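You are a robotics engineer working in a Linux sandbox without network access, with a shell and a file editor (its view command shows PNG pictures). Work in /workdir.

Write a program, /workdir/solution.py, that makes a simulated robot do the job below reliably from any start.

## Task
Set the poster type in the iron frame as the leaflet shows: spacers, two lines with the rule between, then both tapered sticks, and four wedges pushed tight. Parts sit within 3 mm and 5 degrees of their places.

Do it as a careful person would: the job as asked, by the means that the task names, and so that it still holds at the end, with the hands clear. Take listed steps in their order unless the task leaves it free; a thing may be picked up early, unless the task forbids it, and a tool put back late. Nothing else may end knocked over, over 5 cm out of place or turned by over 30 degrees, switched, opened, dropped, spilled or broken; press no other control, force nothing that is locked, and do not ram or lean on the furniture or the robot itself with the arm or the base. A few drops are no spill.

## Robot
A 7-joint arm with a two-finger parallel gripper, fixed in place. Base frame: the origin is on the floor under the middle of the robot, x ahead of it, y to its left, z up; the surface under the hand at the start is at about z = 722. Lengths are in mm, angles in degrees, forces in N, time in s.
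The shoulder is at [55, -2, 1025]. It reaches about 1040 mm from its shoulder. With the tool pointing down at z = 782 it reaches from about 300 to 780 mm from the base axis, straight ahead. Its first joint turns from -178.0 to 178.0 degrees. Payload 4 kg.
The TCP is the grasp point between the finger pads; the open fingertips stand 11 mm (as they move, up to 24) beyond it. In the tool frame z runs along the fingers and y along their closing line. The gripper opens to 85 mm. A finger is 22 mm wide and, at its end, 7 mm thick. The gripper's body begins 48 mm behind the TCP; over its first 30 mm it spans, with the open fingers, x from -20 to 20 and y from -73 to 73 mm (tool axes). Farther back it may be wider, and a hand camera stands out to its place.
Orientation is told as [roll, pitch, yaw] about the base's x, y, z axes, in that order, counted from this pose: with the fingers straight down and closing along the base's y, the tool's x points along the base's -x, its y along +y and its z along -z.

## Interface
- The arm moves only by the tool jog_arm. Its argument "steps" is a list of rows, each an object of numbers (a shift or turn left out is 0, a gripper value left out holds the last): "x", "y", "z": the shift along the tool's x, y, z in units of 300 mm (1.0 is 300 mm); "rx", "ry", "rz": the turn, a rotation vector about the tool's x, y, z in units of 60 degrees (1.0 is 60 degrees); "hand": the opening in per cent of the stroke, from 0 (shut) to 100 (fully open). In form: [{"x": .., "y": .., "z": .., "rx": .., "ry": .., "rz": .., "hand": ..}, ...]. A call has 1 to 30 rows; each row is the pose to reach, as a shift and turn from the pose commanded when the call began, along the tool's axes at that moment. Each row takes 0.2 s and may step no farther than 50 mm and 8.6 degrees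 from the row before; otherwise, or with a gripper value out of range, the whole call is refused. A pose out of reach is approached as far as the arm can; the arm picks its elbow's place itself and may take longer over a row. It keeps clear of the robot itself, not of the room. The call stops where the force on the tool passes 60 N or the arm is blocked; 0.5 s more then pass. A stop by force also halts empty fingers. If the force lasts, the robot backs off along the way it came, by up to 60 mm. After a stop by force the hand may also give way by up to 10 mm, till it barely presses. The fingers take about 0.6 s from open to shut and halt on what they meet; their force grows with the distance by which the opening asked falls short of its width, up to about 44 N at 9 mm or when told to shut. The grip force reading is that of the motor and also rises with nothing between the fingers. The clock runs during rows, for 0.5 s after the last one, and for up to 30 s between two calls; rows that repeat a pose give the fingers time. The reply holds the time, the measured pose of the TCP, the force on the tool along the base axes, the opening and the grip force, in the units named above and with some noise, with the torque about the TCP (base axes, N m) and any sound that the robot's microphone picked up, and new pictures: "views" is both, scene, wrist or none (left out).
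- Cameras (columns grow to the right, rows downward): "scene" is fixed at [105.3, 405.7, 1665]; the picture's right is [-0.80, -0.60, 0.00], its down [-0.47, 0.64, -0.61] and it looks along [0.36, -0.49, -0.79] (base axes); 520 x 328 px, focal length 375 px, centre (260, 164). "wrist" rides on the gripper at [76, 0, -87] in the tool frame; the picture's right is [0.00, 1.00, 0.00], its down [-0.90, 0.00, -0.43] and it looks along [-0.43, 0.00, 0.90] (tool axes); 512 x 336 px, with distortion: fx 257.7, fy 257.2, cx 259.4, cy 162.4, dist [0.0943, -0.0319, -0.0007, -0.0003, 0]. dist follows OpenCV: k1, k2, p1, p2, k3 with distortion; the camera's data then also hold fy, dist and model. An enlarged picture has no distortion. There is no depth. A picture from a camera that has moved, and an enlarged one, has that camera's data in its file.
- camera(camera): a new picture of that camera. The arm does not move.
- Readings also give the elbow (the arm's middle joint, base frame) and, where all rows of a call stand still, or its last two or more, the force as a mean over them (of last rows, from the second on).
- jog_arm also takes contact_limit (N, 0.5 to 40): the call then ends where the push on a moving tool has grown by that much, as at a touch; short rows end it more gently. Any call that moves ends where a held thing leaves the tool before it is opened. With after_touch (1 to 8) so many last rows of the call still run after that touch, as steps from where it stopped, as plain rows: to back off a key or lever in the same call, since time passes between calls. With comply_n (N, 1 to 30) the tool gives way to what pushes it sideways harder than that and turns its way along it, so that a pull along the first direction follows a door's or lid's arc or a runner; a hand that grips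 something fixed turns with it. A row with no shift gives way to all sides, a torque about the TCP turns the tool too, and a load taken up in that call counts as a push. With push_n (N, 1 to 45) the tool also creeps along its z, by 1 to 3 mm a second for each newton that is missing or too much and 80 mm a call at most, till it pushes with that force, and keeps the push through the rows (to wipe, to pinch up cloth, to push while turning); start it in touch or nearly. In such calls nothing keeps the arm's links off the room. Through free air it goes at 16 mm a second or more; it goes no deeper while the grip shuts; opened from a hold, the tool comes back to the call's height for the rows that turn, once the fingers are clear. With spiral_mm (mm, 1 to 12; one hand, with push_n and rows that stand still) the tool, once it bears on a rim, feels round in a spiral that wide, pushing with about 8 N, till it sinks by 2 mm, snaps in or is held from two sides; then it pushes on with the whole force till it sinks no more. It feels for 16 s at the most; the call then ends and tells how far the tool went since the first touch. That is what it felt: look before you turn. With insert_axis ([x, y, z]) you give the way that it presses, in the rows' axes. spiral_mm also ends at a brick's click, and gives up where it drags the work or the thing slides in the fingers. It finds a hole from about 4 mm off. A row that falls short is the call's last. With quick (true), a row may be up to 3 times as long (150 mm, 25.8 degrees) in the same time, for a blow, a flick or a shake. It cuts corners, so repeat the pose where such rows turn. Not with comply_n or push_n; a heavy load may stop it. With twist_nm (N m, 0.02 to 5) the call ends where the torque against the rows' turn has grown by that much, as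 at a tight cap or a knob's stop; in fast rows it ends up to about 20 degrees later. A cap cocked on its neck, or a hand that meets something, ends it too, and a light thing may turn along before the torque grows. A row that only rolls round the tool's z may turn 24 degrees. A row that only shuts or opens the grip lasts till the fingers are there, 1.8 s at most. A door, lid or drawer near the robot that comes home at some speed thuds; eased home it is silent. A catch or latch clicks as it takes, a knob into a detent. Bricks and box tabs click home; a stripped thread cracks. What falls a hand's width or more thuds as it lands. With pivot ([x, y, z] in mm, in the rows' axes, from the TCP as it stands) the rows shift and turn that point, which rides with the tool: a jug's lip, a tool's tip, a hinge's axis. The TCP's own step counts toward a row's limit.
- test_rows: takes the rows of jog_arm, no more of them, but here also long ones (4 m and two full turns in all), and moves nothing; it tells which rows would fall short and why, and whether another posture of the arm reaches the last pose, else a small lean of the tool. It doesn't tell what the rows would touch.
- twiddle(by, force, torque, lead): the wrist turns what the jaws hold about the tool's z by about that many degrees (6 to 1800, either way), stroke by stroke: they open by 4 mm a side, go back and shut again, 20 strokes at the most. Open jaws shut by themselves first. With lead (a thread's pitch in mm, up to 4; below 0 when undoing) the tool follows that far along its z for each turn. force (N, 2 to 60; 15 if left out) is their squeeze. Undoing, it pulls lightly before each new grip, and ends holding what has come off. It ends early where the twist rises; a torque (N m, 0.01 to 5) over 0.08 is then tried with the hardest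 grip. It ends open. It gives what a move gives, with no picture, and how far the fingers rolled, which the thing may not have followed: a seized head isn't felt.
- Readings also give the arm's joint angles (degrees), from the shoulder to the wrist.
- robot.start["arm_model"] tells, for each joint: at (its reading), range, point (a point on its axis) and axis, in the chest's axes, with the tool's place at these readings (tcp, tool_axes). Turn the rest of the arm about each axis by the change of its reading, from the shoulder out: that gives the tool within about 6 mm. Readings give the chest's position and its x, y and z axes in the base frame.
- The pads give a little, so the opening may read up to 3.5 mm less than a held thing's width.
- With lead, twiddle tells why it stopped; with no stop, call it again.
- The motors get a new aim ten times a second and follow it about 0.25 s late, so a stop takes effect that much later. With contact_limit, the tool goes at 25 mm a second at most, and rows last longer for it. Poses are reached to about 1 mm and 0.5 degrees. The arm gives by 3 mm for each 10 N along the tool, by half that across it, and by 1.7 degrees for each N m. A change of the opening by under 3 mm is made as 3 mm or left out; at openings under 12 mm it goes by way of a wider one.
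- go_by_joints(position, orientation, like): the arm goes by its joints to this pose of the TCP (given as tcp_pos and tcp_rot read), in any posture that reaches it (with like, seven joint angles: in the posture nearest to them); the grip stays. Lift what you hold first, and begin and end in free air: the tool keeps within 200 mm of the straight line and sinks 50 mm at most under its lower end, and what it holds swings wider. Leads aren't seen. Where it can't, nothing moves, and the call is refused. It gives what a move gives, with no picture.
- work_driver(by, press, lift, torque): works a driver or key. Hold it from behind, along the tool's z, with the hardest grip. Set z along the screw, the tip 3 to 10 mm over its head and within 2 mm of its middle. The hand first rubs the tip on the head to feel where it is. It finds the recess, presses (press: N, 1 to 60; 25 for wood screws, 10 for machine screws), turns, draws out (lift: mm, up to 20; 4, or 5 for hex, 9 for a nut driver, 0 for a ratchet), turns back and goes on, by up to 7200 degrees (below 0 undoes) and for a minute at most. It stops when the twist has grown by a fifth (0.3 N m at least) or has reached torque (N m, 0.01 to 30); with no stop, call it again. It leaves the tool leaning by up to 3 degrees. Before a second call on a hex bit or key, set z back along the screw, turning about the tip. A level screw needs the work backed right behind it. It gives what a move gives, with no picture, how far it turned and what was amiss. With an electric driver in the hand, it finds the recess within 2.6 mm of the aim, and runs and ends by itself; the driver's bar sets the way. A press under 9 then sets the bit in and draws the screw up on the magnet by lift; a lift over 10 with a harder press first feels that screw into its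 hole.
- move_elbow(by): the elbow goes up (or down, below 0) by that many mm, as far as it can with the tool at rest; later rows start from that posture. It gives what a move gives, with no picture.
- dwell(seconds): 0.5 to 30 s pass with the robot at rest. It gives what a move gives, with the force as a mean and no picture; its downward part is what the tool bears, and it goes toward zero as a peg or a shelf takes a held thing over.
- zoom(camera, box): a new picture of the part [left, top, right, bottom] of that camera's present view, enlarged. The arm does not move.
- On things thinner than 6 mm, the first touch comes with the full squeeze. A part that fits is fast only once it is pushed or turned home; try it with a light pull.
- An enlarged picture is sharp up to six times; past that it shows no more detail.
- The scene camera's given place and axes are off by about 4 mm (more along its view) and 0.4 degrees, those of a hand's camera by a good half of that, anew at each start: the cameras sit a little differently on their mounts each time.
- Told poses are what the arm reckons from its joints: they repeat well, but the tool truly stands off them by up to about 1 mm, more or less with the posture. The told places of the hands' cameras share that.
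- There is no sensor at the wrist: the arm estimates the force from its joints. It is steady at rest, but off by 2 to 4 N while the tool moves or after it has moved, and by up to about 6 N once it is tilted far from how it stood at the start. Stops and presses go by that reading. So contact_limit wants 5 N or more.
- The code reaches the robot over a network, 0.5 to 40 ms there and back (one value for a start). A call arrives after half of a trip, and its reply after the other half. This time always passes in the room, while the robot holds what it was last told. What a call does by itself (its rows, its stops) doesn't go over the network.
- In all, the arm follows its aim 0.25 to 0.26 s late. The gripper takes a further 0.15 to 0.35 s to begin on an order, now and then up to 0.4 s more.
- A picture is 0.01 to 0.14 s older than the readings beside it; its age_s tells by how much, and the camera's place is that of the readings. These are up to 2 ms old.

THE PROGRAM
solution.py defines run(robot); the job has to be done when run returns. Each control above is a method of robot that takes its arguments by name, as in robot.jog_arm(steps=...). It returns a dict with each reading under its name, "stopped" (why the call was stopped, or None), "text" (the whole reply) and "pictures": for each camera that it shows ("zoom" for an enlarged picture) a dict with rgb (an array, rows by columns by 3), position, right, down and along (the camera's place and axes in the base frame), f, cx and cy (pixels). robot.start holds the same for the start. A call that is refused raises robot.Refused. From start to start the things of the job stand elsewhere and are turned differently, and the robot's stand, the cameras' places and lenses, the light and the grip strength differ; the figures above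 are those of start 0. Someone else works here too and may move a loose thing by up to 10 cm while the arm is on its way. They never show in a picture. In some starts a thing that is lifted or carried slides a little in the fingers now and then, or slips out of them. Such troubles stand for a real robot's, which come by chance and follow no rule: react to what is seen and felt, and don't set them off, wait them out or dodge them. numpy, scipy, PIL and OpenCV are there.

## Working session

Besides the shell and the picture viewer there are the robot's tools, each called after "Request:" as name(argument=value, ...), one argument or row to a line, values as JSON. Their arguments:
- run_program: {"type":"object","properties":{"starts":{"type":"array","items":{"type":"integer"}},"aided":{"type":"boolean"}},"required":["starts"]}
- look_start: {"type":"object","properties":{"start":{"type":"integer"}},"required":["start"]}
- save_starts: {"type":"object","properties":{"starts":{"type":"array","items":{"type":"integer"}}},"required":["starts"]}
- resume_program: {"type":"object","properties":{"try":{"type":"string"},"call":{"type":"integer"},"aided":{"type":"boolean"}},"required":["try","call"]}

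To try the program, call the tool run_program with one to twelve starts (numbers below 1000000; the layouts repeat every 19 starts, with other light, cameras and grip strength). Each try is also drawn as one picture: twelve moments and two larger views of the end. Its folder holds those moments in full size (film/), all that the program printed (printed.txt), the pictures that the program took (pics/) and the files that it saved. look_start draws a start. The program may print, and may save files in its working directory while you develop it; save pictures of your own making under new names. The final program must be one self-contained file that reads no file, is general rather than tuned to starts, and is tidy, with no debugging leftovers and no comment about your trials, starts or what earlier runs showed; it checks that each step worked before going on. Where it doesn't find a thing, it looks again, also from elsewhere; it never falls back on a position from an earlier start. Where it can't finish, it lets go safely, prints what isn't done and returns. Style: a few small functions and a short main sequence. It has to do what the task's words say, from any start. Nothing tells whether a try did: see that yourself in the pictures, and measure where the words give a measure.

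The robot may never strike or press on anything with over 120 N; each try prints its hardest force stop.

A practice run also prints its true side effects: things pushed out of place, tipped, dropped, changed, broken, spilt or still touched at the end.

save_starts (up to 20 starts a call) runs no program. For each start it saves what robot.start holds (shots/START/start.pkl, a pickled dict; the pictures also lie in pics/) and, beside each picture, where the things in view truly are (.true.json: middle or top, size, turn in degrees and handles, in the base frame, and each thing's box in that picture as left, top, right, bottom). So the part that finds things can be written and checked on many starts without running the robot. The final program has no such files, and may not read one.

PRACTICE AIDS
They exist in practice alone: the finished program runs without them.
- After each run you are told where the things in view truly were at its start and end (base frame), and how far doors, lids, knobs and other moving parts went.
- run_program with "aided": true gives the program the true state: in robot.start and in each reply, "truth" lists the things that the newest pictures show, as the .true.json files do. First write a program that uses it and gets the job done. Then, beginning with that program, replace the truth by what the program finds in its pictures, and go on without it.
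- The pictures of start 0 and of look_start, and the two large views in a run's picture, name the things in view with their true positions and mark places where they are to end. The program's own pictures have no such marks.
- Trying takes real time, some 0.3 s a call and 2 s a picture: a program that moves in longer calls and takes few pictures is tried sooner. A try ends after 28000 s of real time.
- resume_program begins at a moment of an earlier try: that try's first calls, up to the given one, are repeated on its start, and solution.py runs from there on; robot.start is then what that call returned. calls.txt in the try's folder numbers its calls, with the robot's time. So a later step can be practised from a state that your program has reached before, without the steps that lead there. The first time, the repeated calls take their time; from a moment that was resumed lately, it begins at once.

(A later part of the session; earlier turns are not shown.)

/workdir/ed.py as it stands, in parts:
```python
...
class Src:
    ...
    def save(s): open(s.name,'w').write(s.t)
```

Request:
run_program(
  starts=[152,153,154,155,156,157,158,159,160,161,162,163],
)

```text
start 152: the program ran to its end; ended at 1050 s after 605 calls; force stops 0; side effects: none; picture: runs/025_start152/film.png
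truly, at the start (base frame, mm): long spacer middle [644.0, -394.0, 731.0], turned -95.0 degrees; short spacer middle [367.0, -129.0, 731.0], turned 92.0 degrees; letter c block middle [555.0, 174.0, 734.0], turned -90.0 degrees; letter l block middle [296.0, -255.0, 734.0], turned -16.0 degrees; letter a block middle [392.0, 121.0, 734.0], turned -137.0 degrees; letter y block middle [497.0, 58.0, 734.0], turned 147.0 degrees; ampersand block middle [747.0, 206.0, 734.0], turned -106.0 degrees; letter i block middle [286.0, 132.0, 734.0], turned 136.0 degrees; letter n block middle [573.0, 324.0, 734.0], turned 29.0 degrees; letter k block middle [786.0, 46.0, 734.0], turned 40.0 degrees; brass rule middle [572.0, -455.0, 734.0], turned -89.0 degrees; tapered stick middle [519.0, -433.0, 731.0], turned -100.0 degrees; tapered stick middle [447.0, -395.0, 731.0], turned 98.0 degrees; wide wedge middle [321.0, -327.0, 731.0], turned -9.0 degrees; wide wedge middle [361.0, -389.0, 731.0], turned -22.0 degrees; narrow wedge middle [361.0, -456.0, 731.0], turned -13.0 degrees
truly, at the end (base frame, mm): long spacer middle [588.0, -132.0, 756.0], turned -90.0 degrees; short spacer middle [526.0, -56.0, 756.0], turned 180.0 degrees; letter c block middle [555.0, -196.0, 758.0], turned -90.0 degrees; letter l block middle [555.0, -161.0, 758.0], turned -90.0 degrees; letter a block middle [555.0, -124.0, 758.0], turned -90.0 degrees; letter y block middle [555.0, -83.0, 758.0], turned -90.0 degrees; ampersand block middle [497.0, -190.0, 758.0], turned -90.0 degrees; letter i block middle [497.0, -155.0, 758.0], turned -90.0 degrees; letter n block middle [497.0, -122.0, 758.0], turned -90.0 degrees; letter k block middle [497.0, -81.0, 758.0], turned -90.0 degrees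; brass rule middle [526.0, -139.0, 758.0], turned -90.0 degrees; tapered stick middle [463.0, -133.0, 756.0], turned -86.0 degrees; tapered stick middle [510.0, -224.0, 756.0], turned 176.0 degrees; wide wedge middle [478.0, -244.0, 756.0], turned -4.0 degrees; wide wedge middle [443.0, -165.0, 756.0], turned 94.0 degrees; narrow wedge middle [438.0, -91.0, 756.0], turned 94.0 degrees
done

start 153: the program ran to its end; ended at 1068 s after 601 calls; force stops 0; side effects: none; picture: runs/025_start153/film.png
truly, at the start (base frame, mm): long spacer middle [599.0, -419.0, 731.0], turned -89.0 degrees; short spacer middle [423.0, 31.0, 731.0], turned -153.0 degrees; letter c block middle [561.0, 141.0, 734.0], turned -87.0 degrees; letter l block middle [555.0, 68.0, 734.0], turned -35.0 degrees; letter a block middle [326.0, -124.0, 734.0], turned -87.0 degrees; letter y block middle [423.0, 147.0, 734.0], turned -169.0 degrees; ampersand block middle [315.0, 155.0, 734.0], turned -28.0 degrees; letter i block middle [567.0, 285.0, 734.0], turned -2.0 degrees; letter n block middle [655.0, 253.0, 734.0], turned 135.0 degrees; letter k block middle [481.0, 290.0, 734.0], turned -164.0 degrees; brass rule middle [561.0, -404.0, 734.0], turned -84.0 degrees; tapered stick middle [510.0, -415.0, 731.0], turned -88.0 degrees; tapered stick middle [443.0, -447.0, 731.0], turned 95.0 degrees; wide wedge middle [360.0, -337.0, 731.0], turned 37.0 degrees; wide wedge middle [369.0, -411.0, 731.0], turned 28.0 degrees; narrow wedge middle [354.0, -472.0, 731.0], turned 8.0 degrees
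truly, at the end (base frame, mm): long spacer middle [588.0, -132.0, 756.0], turned -90.0 degrees; short spacer middle [526.0, -56.0, 756.0], turned 180.0 degrees; letter c block middle [555.0, -196.0, 758.0], turned -90.0 degrees; letter l block middle [555.0, -161.0, 758.0], turned -90.0 degrees; letter a block middle [555.0, -125.0, 758.0], turned -90.0 degrees; letter y block middle [555.0, -83.0, 758.0], turned -90.0 degrees; ampersand block middle [497.0, -190.0, 758.0], turned -90.0 degrees; letter i block middle [497.0, -155.0, 758.0], turned -90.0 degrees; letter n block middle [497.0, -122.0, 758.0], turned -90.0 degrees; letter k block middle [497.0, -81.0, 758.0], turned -90.0 degrees; brass rule middle [526.0, -139.0, 758.0], turned -90.0 degrees; tapered stick middle [463.0, -132.0, 756.0], turned -86.0 degrees; tapered stick middle [511.0, -224.0, 756.0], turned 176.0 degrees; wide wedge middle [478.0, -244.0, 756.0], turned -4.0 degrees; wide wedge middle [443.0, -165.0, 756.0], turned 94.0 degrees; narrow wedge middle [552.0, -249.0, 756.0], turned -4.0 degrees
long spacer: a finger met something
done

start 154: the program ran to its end; ended at 1523 s after 809 calls; force stops 0; side effects: none; picture: runs/025_start154/film.png
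truly, at the start (base frame, mm): long spacer middle [773.0, 285.0, 731.0], turned -46.0 degrees; short spacer middle [352.0, 220.0, 731.0], turned -34.0 degrees; letter c block middle [252.0, 313.0, 734.0], turned -89.0 degrees; letter l block middle [369.0, 623.0, 734.0], turned -172.0 degrees; letter a block middle [334.0, 526.0, 734.0], turned 118.0 degrees; letter y block middle [462.0, 727.0, 734.0], turned 98.0 degrees; ampersand block middle [158.0, 482.0, 734.0], turned 7.0 degrees; letter i block middle [194.0, 586.0, 734.0], turned 47.0 degrees; letter n block middle [254.0, 436.0, 734.0], turned 62.0 degrees; letter k block middle [153.0, 722.0, 734.0], turned 48.0 degrees; brass rule middle [723.0, 234.0, 734.0], turned -49.0 degrees; tapered stick middle [679.0, 192.0, 731.0], turned -33.0 degrees; tapered stick middle [674.0, 92.0, 731.0], turned 142.0 degrees; wide wedge middle [491.0, 125.0, 731.0], turned 77.0 degrees; wide wedge middle [577.0, 79.0, 731.0], turned 21.0 degrees; narrow wedge middle [764.0, 103.0, 731.0], turned 13.0 degrees
truly, at the end (base frame, mm): long spacer middle [544.0, 429.0, 756.0], turned -45.0 degrees; short spacer middle [447.0, 439.0, 756.0], turned 45.0 degrees; letter c block middle [566.0, 360.0, 758.0], turned -45.0 degrees; letter l block middle [542.0, 385.0, 758.0], turned -45.0 degrees; letter a block middle [516.0, 411.0, 758.0], turned -45.0 degrees; letter y block middle [486.0, 440.0, 758.0], turned -45.0 degrees; ampersand block middle [521.0, 323.0, 758.0], turned -45.0 degrees; letter i block middle [497.0, 348.0, 758.0], turned -45.0 degrees; letter n block middle [473.0, 372.0, 758.0], turned -45.0 degrees; letter k block middle [444.0, 401.0, 758.0], turned -45.0 degrees; brass rule middle [506.0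, 380.0, 758.0], turned -45.0 degrees; tapered stick middle [456.0, 340.0, 756.0], turned -41.0 degrees; tapered stick middle [555.0, 309.0, 756.0], turned -139.0 degrees; wide wedge middle [546.0, 272.0, 756.0], turned 41.0 degrees; wide wedge middle [465.0, 303.0, 756.0], turned 139.0 degrees; narrow wedge middle [410.0, 352.0, 756.0], turned 139.0 degrees
stick: stopped in row 5: the held thing left the tool; the commanded pose is now the measured one
narrow wedge: stopped in row 10: the held thing left the tool; the commanded pose is now the measured one
narrow wedge: stopped in row 4: the held thing left the tool; the commanded pose is now the measured one
done

start 155: the program ran to its end; ended at 1044 s after 603 calls; force stops 0; side effects: none; picture: runs/025_start155/film.png
truly, at the start (base frame, mm): long spacer middle [645.0, 268.0, 731.0], turned -45.0 degrees; short spacer middle [103.0, 483.0, 731.0], turned -50.0 degrees; letter c block middle [130.0, 787.0, 734.0], turned 34.0 degrees; letter l block middle [-2.0, 530.0, 734.0], turned -33.0 degrees; letter a block middle [183.0, 338.0, 734.0], turned 145.0 degrees; letter y block middle [257.0, 838.0, 734.0], turned -76.0 degrees; ampersand block middle [146.0, 567.0, 734.0], turned 161.0 degrees; letter i block middle [283.0, 649.0, 734.0], turned 40.0 degrees; letter n block middle [304.0, 214.0, 734.0], turned 79.0 degrees; letter k block middle [180.0, 663.0, 734.0], turned 92.0 degrees; brass rule middle [601.0, 264.0, 734.0], turned -39.0 degrees; tapered stick middle [583.0, 209.0, 731.0], turned -43.0 degrees; tapered stick middle [557.0, 148.0, 731.0], turned 138.0 degrees; wide wedge middle [401.0, 119.0, 731.0], turned -137.0 degrees; wide wedge middle [437.0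, 72.0, 731.0], turned 34.0 degrees; narrow wedge middle [503.0, 58.0, 731.0], turned 65.0 degrees
truly, at the end (base frame, mm): long spacer middle [438.0, 464.0, 756.0], turned 135.0 degrees; short spacer middle [341.0, 474.0, 756.0], turned -135.0 degrees; letter c block middle [460.0, 396.0, 758.0], turned -45.0 degrees; letter l block middle [436.0, 420.0, 758.0], turned -45.0 degrees; letter a block middle [410.0, 446.0, 758.0], turned -45.0 degrees; letter y block middle [380.0, 475.0, 758.0], turned -45.0 degrees; ampersand block middle [415.0, 359.0, 758.0], turned -45.0 degrees; letter i block middle [391.0, 383.0, 758.0], turned -45.0 degrees; letter n block middle [367.0, 407.0, 758.0], turned -45.0 degrees; letter k block middle [338.0, 436.0, 758.0], turned -45.0 degrees; brass rule middle [399.0, 415.0, 758.0], turned 135.0 degrees; tapered stick middle [350.0, 375.0, 756.0], turned -41.0 degrees; tapered stick middle [449.0, 344.0, 756.0], turned -139.0 degrees; wide wedge middle [359.0, 339.0, 756.0], turned 139.0 degrees; wide wedge middle [440.0, 308.0, 756.0], turned 41.0 degrees; narrow wedge middle [496.0, 356.0, 756.0], turned 41.0 degrees
done

start 156: the program ran to its end; ended at 1331 s after 725 calls; force stops 0; side effects: none; picture: runs/025_start156/film.png
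truly, at the start (base frame, mm): long spacer middle [640.0, -331.0, 731.0], turned -97.0 degrees; short spacer middle [360.0, 35.0, 731.0], turned 90.0 degrees; letter c block middle [297.0, -71.0, 734.0], turned 31.0 degrees; letter l block middle [498.0, 347.0, 734.0], turned -63.0 degrees; letter a block middle [337.0, -151.0, 734.0], turned 58.0 degrees; letter y block middle [496.0, 105.0, 734.0], turned 101.0 degrees; ampersand block middle [588.0, 201.0, 734.0], turned -99.0 degrees; letter i block middle [713.0, 297.0, 734.0], turned -74.0 degrees; letter n block middle [764.0, 209.0, 734.0], turned 130.0 degrees; letter k block middle [371.0, 212.0, 734.0], turned 40.0 degrees; brass rule middle [575.0, -383.0, 734.0], turned -90.0 degrees; tapered stick middle [520.0, -413.0, 731.0], turned -85.0 degrees; tapered stick middle [456.0, -350.0, 731.0], turned 92.0 degrees; wide wedge middle [349.0, -298.0, 731.0], turned -20.0 degrees; wide wedge middle [337.0, -358.0, 731.0], turned 9.0 degrees; narrow wedge middle [344.0, -426.0, 731.0], turned 9.0 degrees
truly, at the end (base frame, mm): long spacer middle [588.0, -81.0, 756.0], turned -90.0 degrees; short spacer middle [526.0, -5.0, 756.0], turned 0.0 degrees; letter c block middle [555.0, -146.0, 758.0], turned -90.0 degrees; letter l block middle [555.0, -111.0, 758.0], turned -90.0 degrees; letter a block middle [555.0, -74.0, 758.0], turned -90.0 degrees; letter y block middle [555.0, -33.0, 758.0], turned -90.0 degrees; ampersand block middle [497.0, -140.0, 758.0], turned -90.0 degrees; letter i block middle [497.0, -105.0, 758.0], turned -90.0 degrees; letter n block middle [497.0, -72.0, 758.0], turned -90.0 degrees; letter k block middle [497.0, -31.0, 758.0], turned -90.0 degrees; brass rule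 middle [526.0, -89.0, 758.0], turned -90.0 degrees; tapered stick middle [463.0, -82.0, 755.0], turned -86.0 degrees; tapered stick middle [510.0, -174.0, 756.0], turned 176.0 degrees; wide wedge middle [443.0, -115.0, 756.0], turned 94.0 degrees; wide wedge middle [478.0, -194.0, 756.0], turned -4.0 degrees; narrow wedge middle [551.0, -199.0, 756.0], turned -4.0 degrees
long spacer: a finger met something
done

start 157: the program ran to its end; ended at 1016 s after 595 calls; force stops 0; side effects: none; picture: runs/025_start157/film.png
truly, at the start (base frame, mm): long spacer middle [607.0, -291.0, 731.0], turned -87.0 degrees; short spacer middle [389.0, 279.0, 731.0], turned -120.0 degrees; letter c block middle [561.0, 335.0, 734.0], turned 148.0 degrees; letter l block middle [293.0, 328.0, 734.0], turned 164.0 degrees; letter a block middle [285.0, 110.0, 734.0], turned -142.0 degrees; letter y block middle [325.0, -25.0, 734.0], turned 94.0 degrees; ampersand block middle [361.0, 410.0, 734.0], turned 83.0 degrees; letter i block middle [594.0, 484.0, 734.0], turned 141.0 degrees; letter n block middle [501.0, 252.0, 734.0], turned -125.0 degrees; letter k block middle [292.0, 249.0, 734.0], turned -122.0 degrees; brass rule middle [566.0, -244.0, 734.0], turned -86.0 degrees; tapered stick middle [512.0, -250.0, 731.0], turned -94.0 degrees; tapered stick middle [450.0, -255.0, 731.0], turned 86.0 degrees; wide wedge middle [299.0, -133.0, 731.0], turned 2.0 degrees; wide wedge middle [369.0, -213.0, 731.0], turned -13.0 degrees; narrow wedge middle [366.0, -288.0, 731.0], turned 27.0 degrees
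truly, at the end (base frame, mm): long spacer middle [588.0, 18.0, 756.0], turned 90.0 degrees; short spacer middle [526.0, 94.0, 756.0], turned 180.0 degrees; letter c block middle [555.0, -46.0, 758.0], turned -90.0 degrees; letter l block middle [555.0, -11.0, 758.0], turned -90.0 degrees; letter a block middle [555.0, 25.0, 758.0], turned -90.0 degrees; letter y block middle [555.0, 67.0, 758.0], turned -90.0 degrees; ampersand block middle [497.0, -40.0, 758.0], turned -90.0 degrees; letter i block middle [497.0, -5.0, 758.0], turned -90.0 degrees; letter n block middle [497.0, 28.0, 758.0], turned -90.0 degrees; letter k block middle [497.0, 69.0, 758.0], turned -90.0 degrees; brass rule middle [526.0, 11.0, 758.0], turned 90.0 degrees; tapered stick middle [463.0, 17.0, 756.0], turned -86.0 degrees; tapered stick middle [511.0, -74.0, 756.0], turned 176.0 degrees; wide wedge middle [479.0, -94.0, 756.0], turned -4.0 degrees; wide wedge middle [443.0, -15.0, 756.0], turned 94.0 degrees; narrow wedge middle [552.0, -99.0, 756.0], turned -4.0 degrees
done

start 158: the program ran to its end; ended at 1170 s after 679 calls; force stops 0; side effects: none; picture: runs/025_start158/film.png
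truly, at the start (base frame, mm): long spacer middle [709.0, 242.0, 731.0], turned -57.0 degrees; short spacer middle [265.0, 284.0, 731.0], turned 124.0 degrees; letter c block middle [194.0, 505.0, 734.0], turned 168.0 degrees; letter l block middle [7.0, 553.0, 734.0], turned -16.0 degrees; letter a block middle [147.0, 386.0, 734.0], turned -103.0 degrees; letter y block middle [88.0, 505.0, 734.0], turned 151.0 degrees; ampersand block middle [322.0, 545.0, 734.0], turned -134.0 degrees; letter i block middle [375.0, 682.0, 734.0], turned 132.0 degrees; letter n block middle [177.0, 663.0, 734.0], turned -140.0 degrees; letter k block middle [269.0, 629.0, 734.0], turned -36.0 degrees; brass rule middle [658.0, 198.0, 734.0], turned -46.0 degrees; tapered stick middle [641.0, 147.0, 731.0], turned -39.0 degrees; tapered stick middle [558.0, 134.0, 731.0], turned 132.0 degrees; wide wedge middle [339.0, 147.0, 731.0], turned -122.0 degrees; wide wedge middle [518.0, 81.0, 731.0], turned 23.0 degrees; narrow wedge middle [488.0, -9.0, 731.0], turned 22.0 degrees
truly, at the end (base frame, mm): long spacer middle [473.0, 429.0, 756.0], turned 135.0 degrees; short spacer middle [376.0, 439.0, 756.0], turned 45.0 degrees; letter c block middle [496.0, 360.0, 758.0], turned -45.0 degrees; letter l block middle [471.0, 385.0, 758.0], turned -45.0 degrees; letter a block middle [445.0, 411.0, 758.0], turned -45.0 degrees; letter y block middle [416.0, 440.0, 758.0], turned -45.0 degrees; ampersand block middle [451.0, 323.0, 758.0], turned -45.0 degrees; letter i block middle [426.0, 348.0, 758.0], turned -45.0 degrees; letter n block middle [402.0, 372.0, 758.0], turned -45.0 degrees; letter k block middle [373.0, 401.0, 758.0], turned -45.0 degrees; brass rule middle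 [435.0, 380.0, 758.0], turned -45.0 degrees; tapered stick middle [386.0, 340.0, 756.0], turned -41.0 degrees; tapered stick middle [484.0, 308.0, 756.0], turned -139.0 degrees; wide wedge middle [475.0, 272.0, 756.0], turned 41.0 degrees; wide wedge middle [394.0, 303.0, 756.0], turned 139.0 degrees; narrow wedge middle [339.0, 352.0, 756.0], turned 139.0 degrees
Y: it was not found where it can be taken
done

start 159: the program ran to its end; ended at 1002 s after 586 calls; force stops 0; side effects: none; picture: runs/025_start159/film.png
truly, at the start (base frame, mm): long spacer middle [605.0, -351.0, 731.0], turned -89.0 degrees; short spacer middle [331.0, 12.0, 731.0], turned -54.0 degrees; letter c block middle [516.0, 172.0, 734.0], turned -143.0 degrees; letter l block middle [530.0, 373.0, 734.0], turned -89.0 degrees; letter a block middle [365.0, 290.0, 734.0], turned -174.0 degrees; letter y block middle [430.0, 211.0, 734.0], turned -121.0 degrees; ampersand block middle [676.0, 206.0, 734.0], turned 134.0 degrees; letter i block middle [744.0, 340.0, 734.0], turned 37.0 degrees; letter n block middle [296.0, 157.0, 734.0], turned -23.0 degrees; letter k block middle [671.0, 288.0, 734.0], turned 42.0 degrees; brass rule middle [556.0, -304.0, 734.0], turned -96.0 degrees; tapered stick middle [510.0, -315.0, 731.0], turned -88.0 degrees; tapered stick middle [449.0, -342.0, 731.0], turned 83.0 degrees; wide wedge middle [329.0, -200.0, 731.0], turned 2.0 degrees; wide wedge middle [347.0, -290.0, 731.0], turned -18.0 degrees; narrow wedge middle [311.0, -359.0, 731.0], turned 18.0 degrees
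truly, at the end (base frame, mm): long spacer middle [588.0, -32.0, 756.0], turned -90.0 degrees; short spacer middle [526.0, 44.0, 756.0], turned 0.0 degrees; letter c block middle [555.0, -96.0, 758.0], turned -90.0 degrees; letter l block middle [555.0, -61.0, 758.0], turned -90.0 degrees; letter a block middle [555.0, -24.0, 758.0], turned -90.0 degrees; letter y block middle [555.0, 17.0, 758.0], turned -90.0 degrees; ampersand block middle [497.0, -90.0, 758.0], turned -90.0 degrees; letter i block middle [497.0, -55.0, 758.0], turned -90.0 degrees; letter n block middle [497.0, -22.0, 758.0], turned -90.0 degrees; letter k block middle [497.0, 19.0, 758.0], turned -90.0 degrees; brass rule middle [526.0, -39.0, 758.0], turned -90.0 degrees; tapered stick middle [463.0, -32.0, 755.0], turned -86.0 degrees; tapered stick middle [511.0, -124.0, 756.0], turned 176.0 degrees; wide wedge middle [479.0, -144.0, 756.0], turned -4.0 degrees; wide wedge middle [443.0, -64.0, 756.0], turned 94.0 degrees; narrow wedge middle [552.0, -149.0, 756.0], turned -4.0 degrees
done

start 160: the program ran to its end; ended at 1174 s after 652 calls; force stops 0; side effects: none; picture: runs/025_start160/film.png
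truly, at the start (base frame, mm): long spacer middle [689.0, 244.0, 731.0], turned -43.0 degrees; short spacer middle [209.0, 391.0, 731.0], turned -58.0 degrees; letter c block middle [252.0, 647.0, 734.0], turned -23.0 degrees; letter l block middle [343.0, 601.0, 734.0], turned -143.0 degrees; letter a block middle [214.0, 289.0, 734.0], turned -87.0 degrees; letter y block middle [202.0, 546.0, 734.0], turned 167.0 degrees; ampersand block middle [-9.0, 634.0, 734.0], turned -131.0 degrees; letter i block middle [147.0, 774.0, 734.0], turned 7.0 degrees; letter n block middle [87.0, 555.0, 734.0], turned -170.0 degrees; letter k block middle [80.0, 428.0, 734.0], turned -166.0 degrees; brass rule middle [613.0, 239.0, 734.0], turned -41.0 degrees; tapered stick middle [583.0, 209.0, 731.0], turned -43.0 degrees; tapered stick middle [548.0, 138.0, 731.0], turned 135.0 degrees; wide wedge middle [308.0, 191.0, 731.0], turned 179.0 degrees; wide wedge middle [409.0, 149.0, 731.0], turned 54.0 degrees; narrow wedge middle [460.0, 19.0, 731.0], turned 35.0 degrees
truly, at the end (base frame, mm): long spacer middle [438.0, 464.0, 756.0], turned 135.0 degrees; short spacer middle [341.0, 474.0, 756.0], turned -135.0 degrees; letter c block middle [460.0, 396.0, 758.0], turned -45.0 degrees; letter l block middle [436.0, 420.0, 758.0], turned -45.0 degrees; letter a block middle [410.0, 446.0, 758.0], turned -45.0 degrees; letter y block middle [381.0, 476.0, 758.0], turned -45.0 degrees; ampersand block middle [415.0, 359.0, 758.0], turned -45.0 degrees; letter i block middle [391.0, 383.0, 758.0], turned -45.0 degrees; letter n block middle [367.0, 407.0, 758.0], turned -45.0 degrees; letter k block middle [338.0, 436.0, 758.0], turned -45.0 degrees; brass rule middle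 [400.0, 416.0, 758.0], turned 135.0 degrees; tapered stick middle [351.0, 375.0, 756.0], turned -41.0 degrees; tapered stick middle [449.0, 344.0, 756.0], turned -139.0 degrees; wide wedge middle [440.0, 307.0, 756.0], turned 41.0 degrees; wide wedge middle [359.0, 339.0, 756.0], turned 139.0 degrees; narrow wedge middle [303.0, 387.0, 756.0], turned 139.0 degrees
done

start 161: the program ran to its end; ended at 1197 s after 657 calls; force stops 0; side effects: none; picture: runs/025_start161/film.png
truly, at the start (base frame, mm): long spacer middle [615.0, -258.0, 731.0], turned -88.0 degrees; short spacer middle [335.0, 213.0, 731.0], turned -76.0 degrees; letter c block middle [335.0, 111.0, 734.0], turned -18.0 degrees; letter l block middle [323.0, 322.0, 734.0], turned 43.0 degrees; letter a block middle [483.0, 391.0, 734.0], turned -137.0 degrees; letter y block middle [594.0, 321.0, 734.0], turned -17.0 degrees; ampersand block middle [386.0, 405.0, 734.0], turned -49.0 degrees; letter i block middle [523.0, 547.0, 734.0], turned 160.0 degrees; letter n block middle [452.0, 218.0, 734.0], turned -58.0 degrees; letter k block middle [761.0, 238.0, 734.0], turned 99.0 degrees; brass rule middle [574.0, -301.0, 734.0], turned -93.0 degrees; tapered stick middle [517.0, -315.0, 731.0], turned -80.0 degrees; tapered stick middle [450.0, -265.0, 731.0], turned 88.0 degrees; wide wedge middle [348.0, -87.0, 731.0], turned -35.0 degrees; wide wedge middle [358.0, -231.0, 731.0], turned 2.0 degrees; narrow wedge middle [359.0, -286.0, 731.0], turned 10.0 degrees
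truly, at the end (base frame, mm): long spacer middle [588.0, 18.0, 756.0], turned 90.0 degrees; short spacer middle [526.0, 94.0, 756.0], turned 180.0 degrees; letter c block middle [555.0, -46.0, 758.0], turned -90.0 degrees; letter l block middle [555.0, -11.0, 758.0], turned -90.0 degrees; letter a block middle [555.0, 26.0, 758.0], turned -90.0 degrees; letter y block middle [555.0, 67.0, 758.0], turned -90.0 degrees; ampersand block middle [497.0, -40.0, 758.0], turned -90.0 degrees; letter i block middle [497.0, -5.0, 758.0], turned -90.0 degrees; letter n block middle [497.0, 28.0, 758.0], turned -90.0 degrees; letter k block middle [497.0, 69.0, 758.0], turned -90.0 degrees; brass rule middle [526.0, 11.0, 758.0], turned 90.0 degrees; tapered stick middle [463.0, 17.0, 756.0], turned -86.0 degrees; tapered stick middle [510.0, -74.0, 756.0], turned 176.0 degrees; wide wedge middle [443.0, -15.0, 756.0], turned 94.0 degrees; wide wedge middle [478.0, -94.0, 756.0], turned -4.0 degrees; narrow wedge middle [552.0, -99.0, 756.0], turned -4.0 degrees
stick: it was not found where it can be taken
done

start 162: the program ran to its end; ended at 1483 s after 796 calls; force stops 0; side effects: none; picture: runs/025_start162/film.png
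truly, at the start (base frame, mm): long spacer middle [816.0, 219.0, 731.0], turned -13.0 degrees; short spacer middle [226.0, 368.0, 731.0], turned -44.0 degrees; letter c block middle [324.0, 623.0, 734.0], turned 134.0 degrees; letter l block middle [340.0, 194.0, 734.0], turned -82.0 degrees; letter a block middle [168.0, 698.0, 734.0], turned 89.0 degrees; letter y block middle [289.0, 448.0, 734.0], turned -82.0 degrees; ampersand block middle [145.0, 500.0, 734.0], turned 5.0 degrees; letter i block middle [217.0, 252.0, 734.0], turned -152.0 degrees; letter n block middle [458.0, 88.0, 734.0], turned 152.0 degrees; letter k block middle [372.0, 418.0, 734.0], turned -138.0 degrees; brass rule middle [725.0, 154.0, 734.0], turned -45.0 degrees; tapered stick middle [704.0, 97.0, 731.0], turned -47.0 degrees; tapered stick middle [645.0, 49.0, 731.0], turned 142.0 degrees; wide wedge middle [544.0, 54.0, 731.0], turned 52.0 degrees; wide wedge middle [496.0, -5.0, 731.0], turned 42.0 degrees; narrow wedge middle [587.0, -38.0, 731.0], turned 27.0 degrees
truly, at the end (base frame, mm): long spacer middle [544.0, 358.0, 756.0], turned -45.0 degrees; short spacer middle [447.0, 368.0, 756.0], turned -135.0 degrees; letter c block middle [566.0, 290.0, 758.0], turned -45.0 degrees; letter l block middle [542.0, 314.0, 758.0], turned -45.0 degrees; letter a block middle [516.0, 340.0, 758.0], turned -45.0 degrees; letter y block middle [486.0, 369.0, 758.0], turned -45.0 degrees; ampersand block middle [521.0, 253.0, 758.0], turned -45.0 degrees; letter i block middle [497.0, 277.0, 758.0], turned -45.0 degrees; letter n block middle [473.0, 301.0, 758.0], turned -45.0 degrees; letter k block middle [444.0, 330.0, 758.0], turned -45.0 degrees; brass rule middle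 [506.0, 309.0, 758.0], turned -45.0 degrees; tapered stick middle [456.0, 269.0, 756.0], turned -41.0 degrees; tapered stick middle [555.0, 238.0, 756.0], turned -139.0 degrees; wide wedge middle [546.0, 201.0, 756.0], turned 41.0 degrees; wide wedge middle [465.0, 233.0, 756.0], turned 139.0 degrees; narrow wedge middle [410.0, 281.0, 756.0], turned 139.0 degrees
C: stopped in row 4: the held thing left the tool; the commanded pose is now the measured one
narrow wedge: stopped in row 5: the held thing left the tool; the commanded pose is now the measured one
wide wedge: stopped in row 6: the held thing left the tool; the commanded pose is now the measured one
done

start 163: the program ran to its end; ended at 873 s after 525 calls; force stops 0; side effects: none; picture: runs/025_start163/film.png
truly, at the start (base frame, mm): long spacer middle [624.0, -409.0, 731.0], turned -91.0 degrees; short spacer middle [382.0, 123.0, 731.0], turned -100.0 degrees; letter c block middle [515.0, 376.0, 734.0], turned 89.0 degrees; letter l block middle [657.0, 231.0, 734.0], turned -44.0 degrees; letter a block middle [643.0, 326.0, 734.0], turned -166.0 degrees; letter y block middle [455.0, 99.0, 734.0], turned 171.0 degrees; ampersand block middle [310.0, 107.0, 734.0], turned -103.0 degrees; letter i block middle [443.0, 299.0, 734.0], turned -39.0 degrees; letter n block middle [361.0, 258.0, 734.0], turned 173.0 degrees; letter k block middle [542.0, 149.0, 734.0], turned -161.0 degrees; brass rule middle [569.0, -410.0, 734.0], turned -85.0 degrees; tapered stick middle [509.0, -393.0, 731.0], turned -89.0 degrees; tapered stick middle [453.0, -352.0, 731.0], turned 88.0 degrees; wide wedge middle [305.0, -292.0, 731.0], turned -15.0 degrees; wide wedge middle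 [392.0, -296.0, 731.0], turned -32.0 degrees; narrow wedge middle [383.0, -383.0, 731.0], turned 2.0 degrees
truly, at the end (base frame, mm): long spacer middle [588.0, -82.0, 756.0], turned -90.0 degrees; short spacer middle [526.0, -6.0, 756.0], turned 180.0 degrees; letter c block middle [555.0, -146.0, 758.0], turned -90.0 degrees; letter l block middle [555.0, -111.0, 758.0], turned -90.0 degrees; letter a block middle [555.0, -74.0, 758.0], turned -90.0 degrees; letter y block middle [555.0, -33.0, 758.0], turned -90.0 degrees; ampersand block middle [497.0, -140.0, 758.0], turned -90.0 degrees; letter i block middle [497.0, -105.0, 758.0], turned -90.0 degrees; letter n block middle [497.0, -72.0, 758.0], turned -90.0 degrees; letter k block middle [497.0, -31.0, 758.0], turned -90.0 degrees; brass rule middle [526.0, -89.0, 758.0], turned -90.0 degrees; tapered stick middle [463.0, -82.0, 756.0], turned -86.0 degrees; tapered stick middle [511.0, -174.0, 756.0], turned 176.0 degrees; wide wedge middle [478.0, -194.0, 756.0], turned -4.0 degrees; wide wedge middle [443.0, -114.0, 756.0], turned 94.0 degrees; narrow wedge middle [552.0, -199.0, 756.0], turned -4.0 degrees
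done
```

```bash
cd /workdir && ls && ls runs | tail -20 && cmp sol.py solution.py && echo same && ls runs/025_start152 runs/025_start152/film
```

```text
F.pkl
base.py
body1.py
body_drop.py
body_drop2.py
body_force.py
body_swing.py
build.sh
c1.out
cal.pkl
chain.out
common.py
dev.sh
dropres.pkl
droptruth.pkl
e1.py
e2.py
e3.py
e4.py
e5.py
e6.py
ed.py
exp1.py
geo.py
glyph_mean.pkl
glyph_views.pkl
lk.sh
mont.py
pics
resume.py
runs
shots
sol.py
solution.py
src
src_v1
src_v2
src_v3
src_v4
src_v5
start0
t_bite.py
t_c13.py
t_c2.py
t_cal.py
t_cal2.py
t_chain.py
t_col.py
t_dbg.py
t_drop.py
t_dropset.py
t_ev.py
t_force.py
t_frame.py
t_g.py
t_g2.py
t_glyph.py
t_hold.py
t_hover.py
t_i.py
t_i2.py
t_i3.py
t_insp.py
t_leaf.py
t_leaf2.py
t_leaf3.py
t_leaf4.py
t_leafview.py
t_line.py
t_match.py
t_o.py
t_ov.py
t_plan.py
t_r2.py
t_r3.py
t_reach.py
t_rec.py
t_rule.py
t_s2.py
t_sl.py
t_sl2.py
t_slide.py
t_snap.py
t_stick.py
t_surv.py
t_tr.py
t_tr2.py
t_tr3.py
t_truth.py
t_v.py
t_w.py
t_x1.py
t_x2.py
t_x3.py
t_x4.py
v
x4.out
x_search.py
021_start147
022_start140
023_start13
023_start140
024_start148
024_start149
024_start150
024_start151
025_start152
025_start153
025_start154
025_start155
025_start156
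025_start157
025_start158
025_start159
025_start160
025_start161
025_start162
025_start163
same
runs/025_start152:
calls.txt
film
film.png
pics
printed.txt
solution.py

runs/025_start152/film:
00_0s.png
01_35s.png
02_70s.png
03_122s.png
04_173s.png
05_245s.png
06_341s.png
07_488s.png
08_672s.png
09_788s.png
10_932s.png
11_1050s.png
```

```bash
cd /workdir && ls runs/025_start152/pics | tail -8; python3 -c "
from PIL import Image
print(Image.open('runs/025_start152/film.png').size, Image.open('runs/025_start152/film/11_1050s.png').size)"; tail -5 runs/025_start152/printed.txt; tail -15 runs/025_start152/calls.txt
```

```text
651_wrist.json
651_wrist.png
654_wrist.json
654_wrist.png
656_wrist.json
656_wrist.png
658_wrist.json
658_wrist.png
(1280, 1000) (640, 400)
done
591 1026.2 s jog_arm
592 1027.1 s jog_arm
593 1028.0 s jog_arm
594 1029.5 s jog_arm
595 1030.8 s jog_arm
596 1033.8 s jog_arm
597 1037.3 s jog_arm
598 1037.3 s camera
599 1038.9 s move_elbow
600 1042.4 s jog_arm
601 1042.4 s camera
602 1046.4 s jog_arm
603 1046.4 s camera
604 1050.1 s jog_arm
605 1050.1 s camera
```

View /workdir/runs/025_start162/film.png

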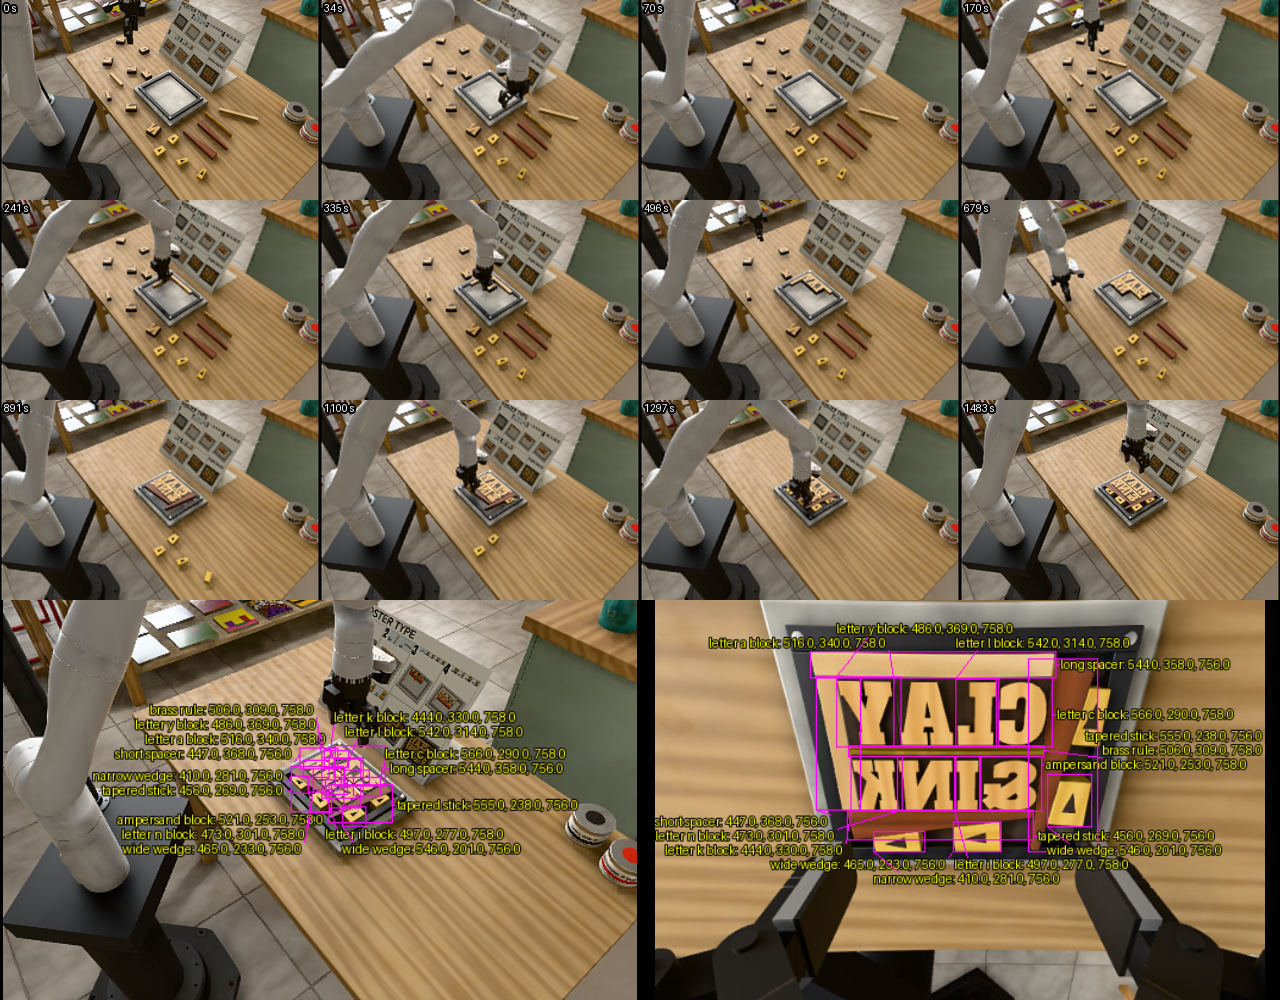

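```bash
cd /workdir && python3 - <<'E'
from PIL import Image, ImageDraw
import glob
ims=[]
for s in range(152,164):
    fs=sorted(glob.glob(f'runs/025_start{s}/pics/*_wrist.png'), key=lambda f:int(f.split('/')[-1].split('_')[0]))
    im=Image.open(fs[-1]).convert('RGB')
    ImageDraw.Draw(im).text((4,4),str(s)+' '+fs[-1].split('/')[-1],fill=(255,255,255))
    ims.append(im)
W,H=ims[0].size
for k in range(2):
    M=Image.new('RGB',(W*3,H*2))
    for i,im in enumerate(ims[6*k:6*k+6]): M.paste(im,((i%3)*W,(i//3)*H))
    M.save(f'v/end025_{k}.png')
E
```

```text
(no output)
```

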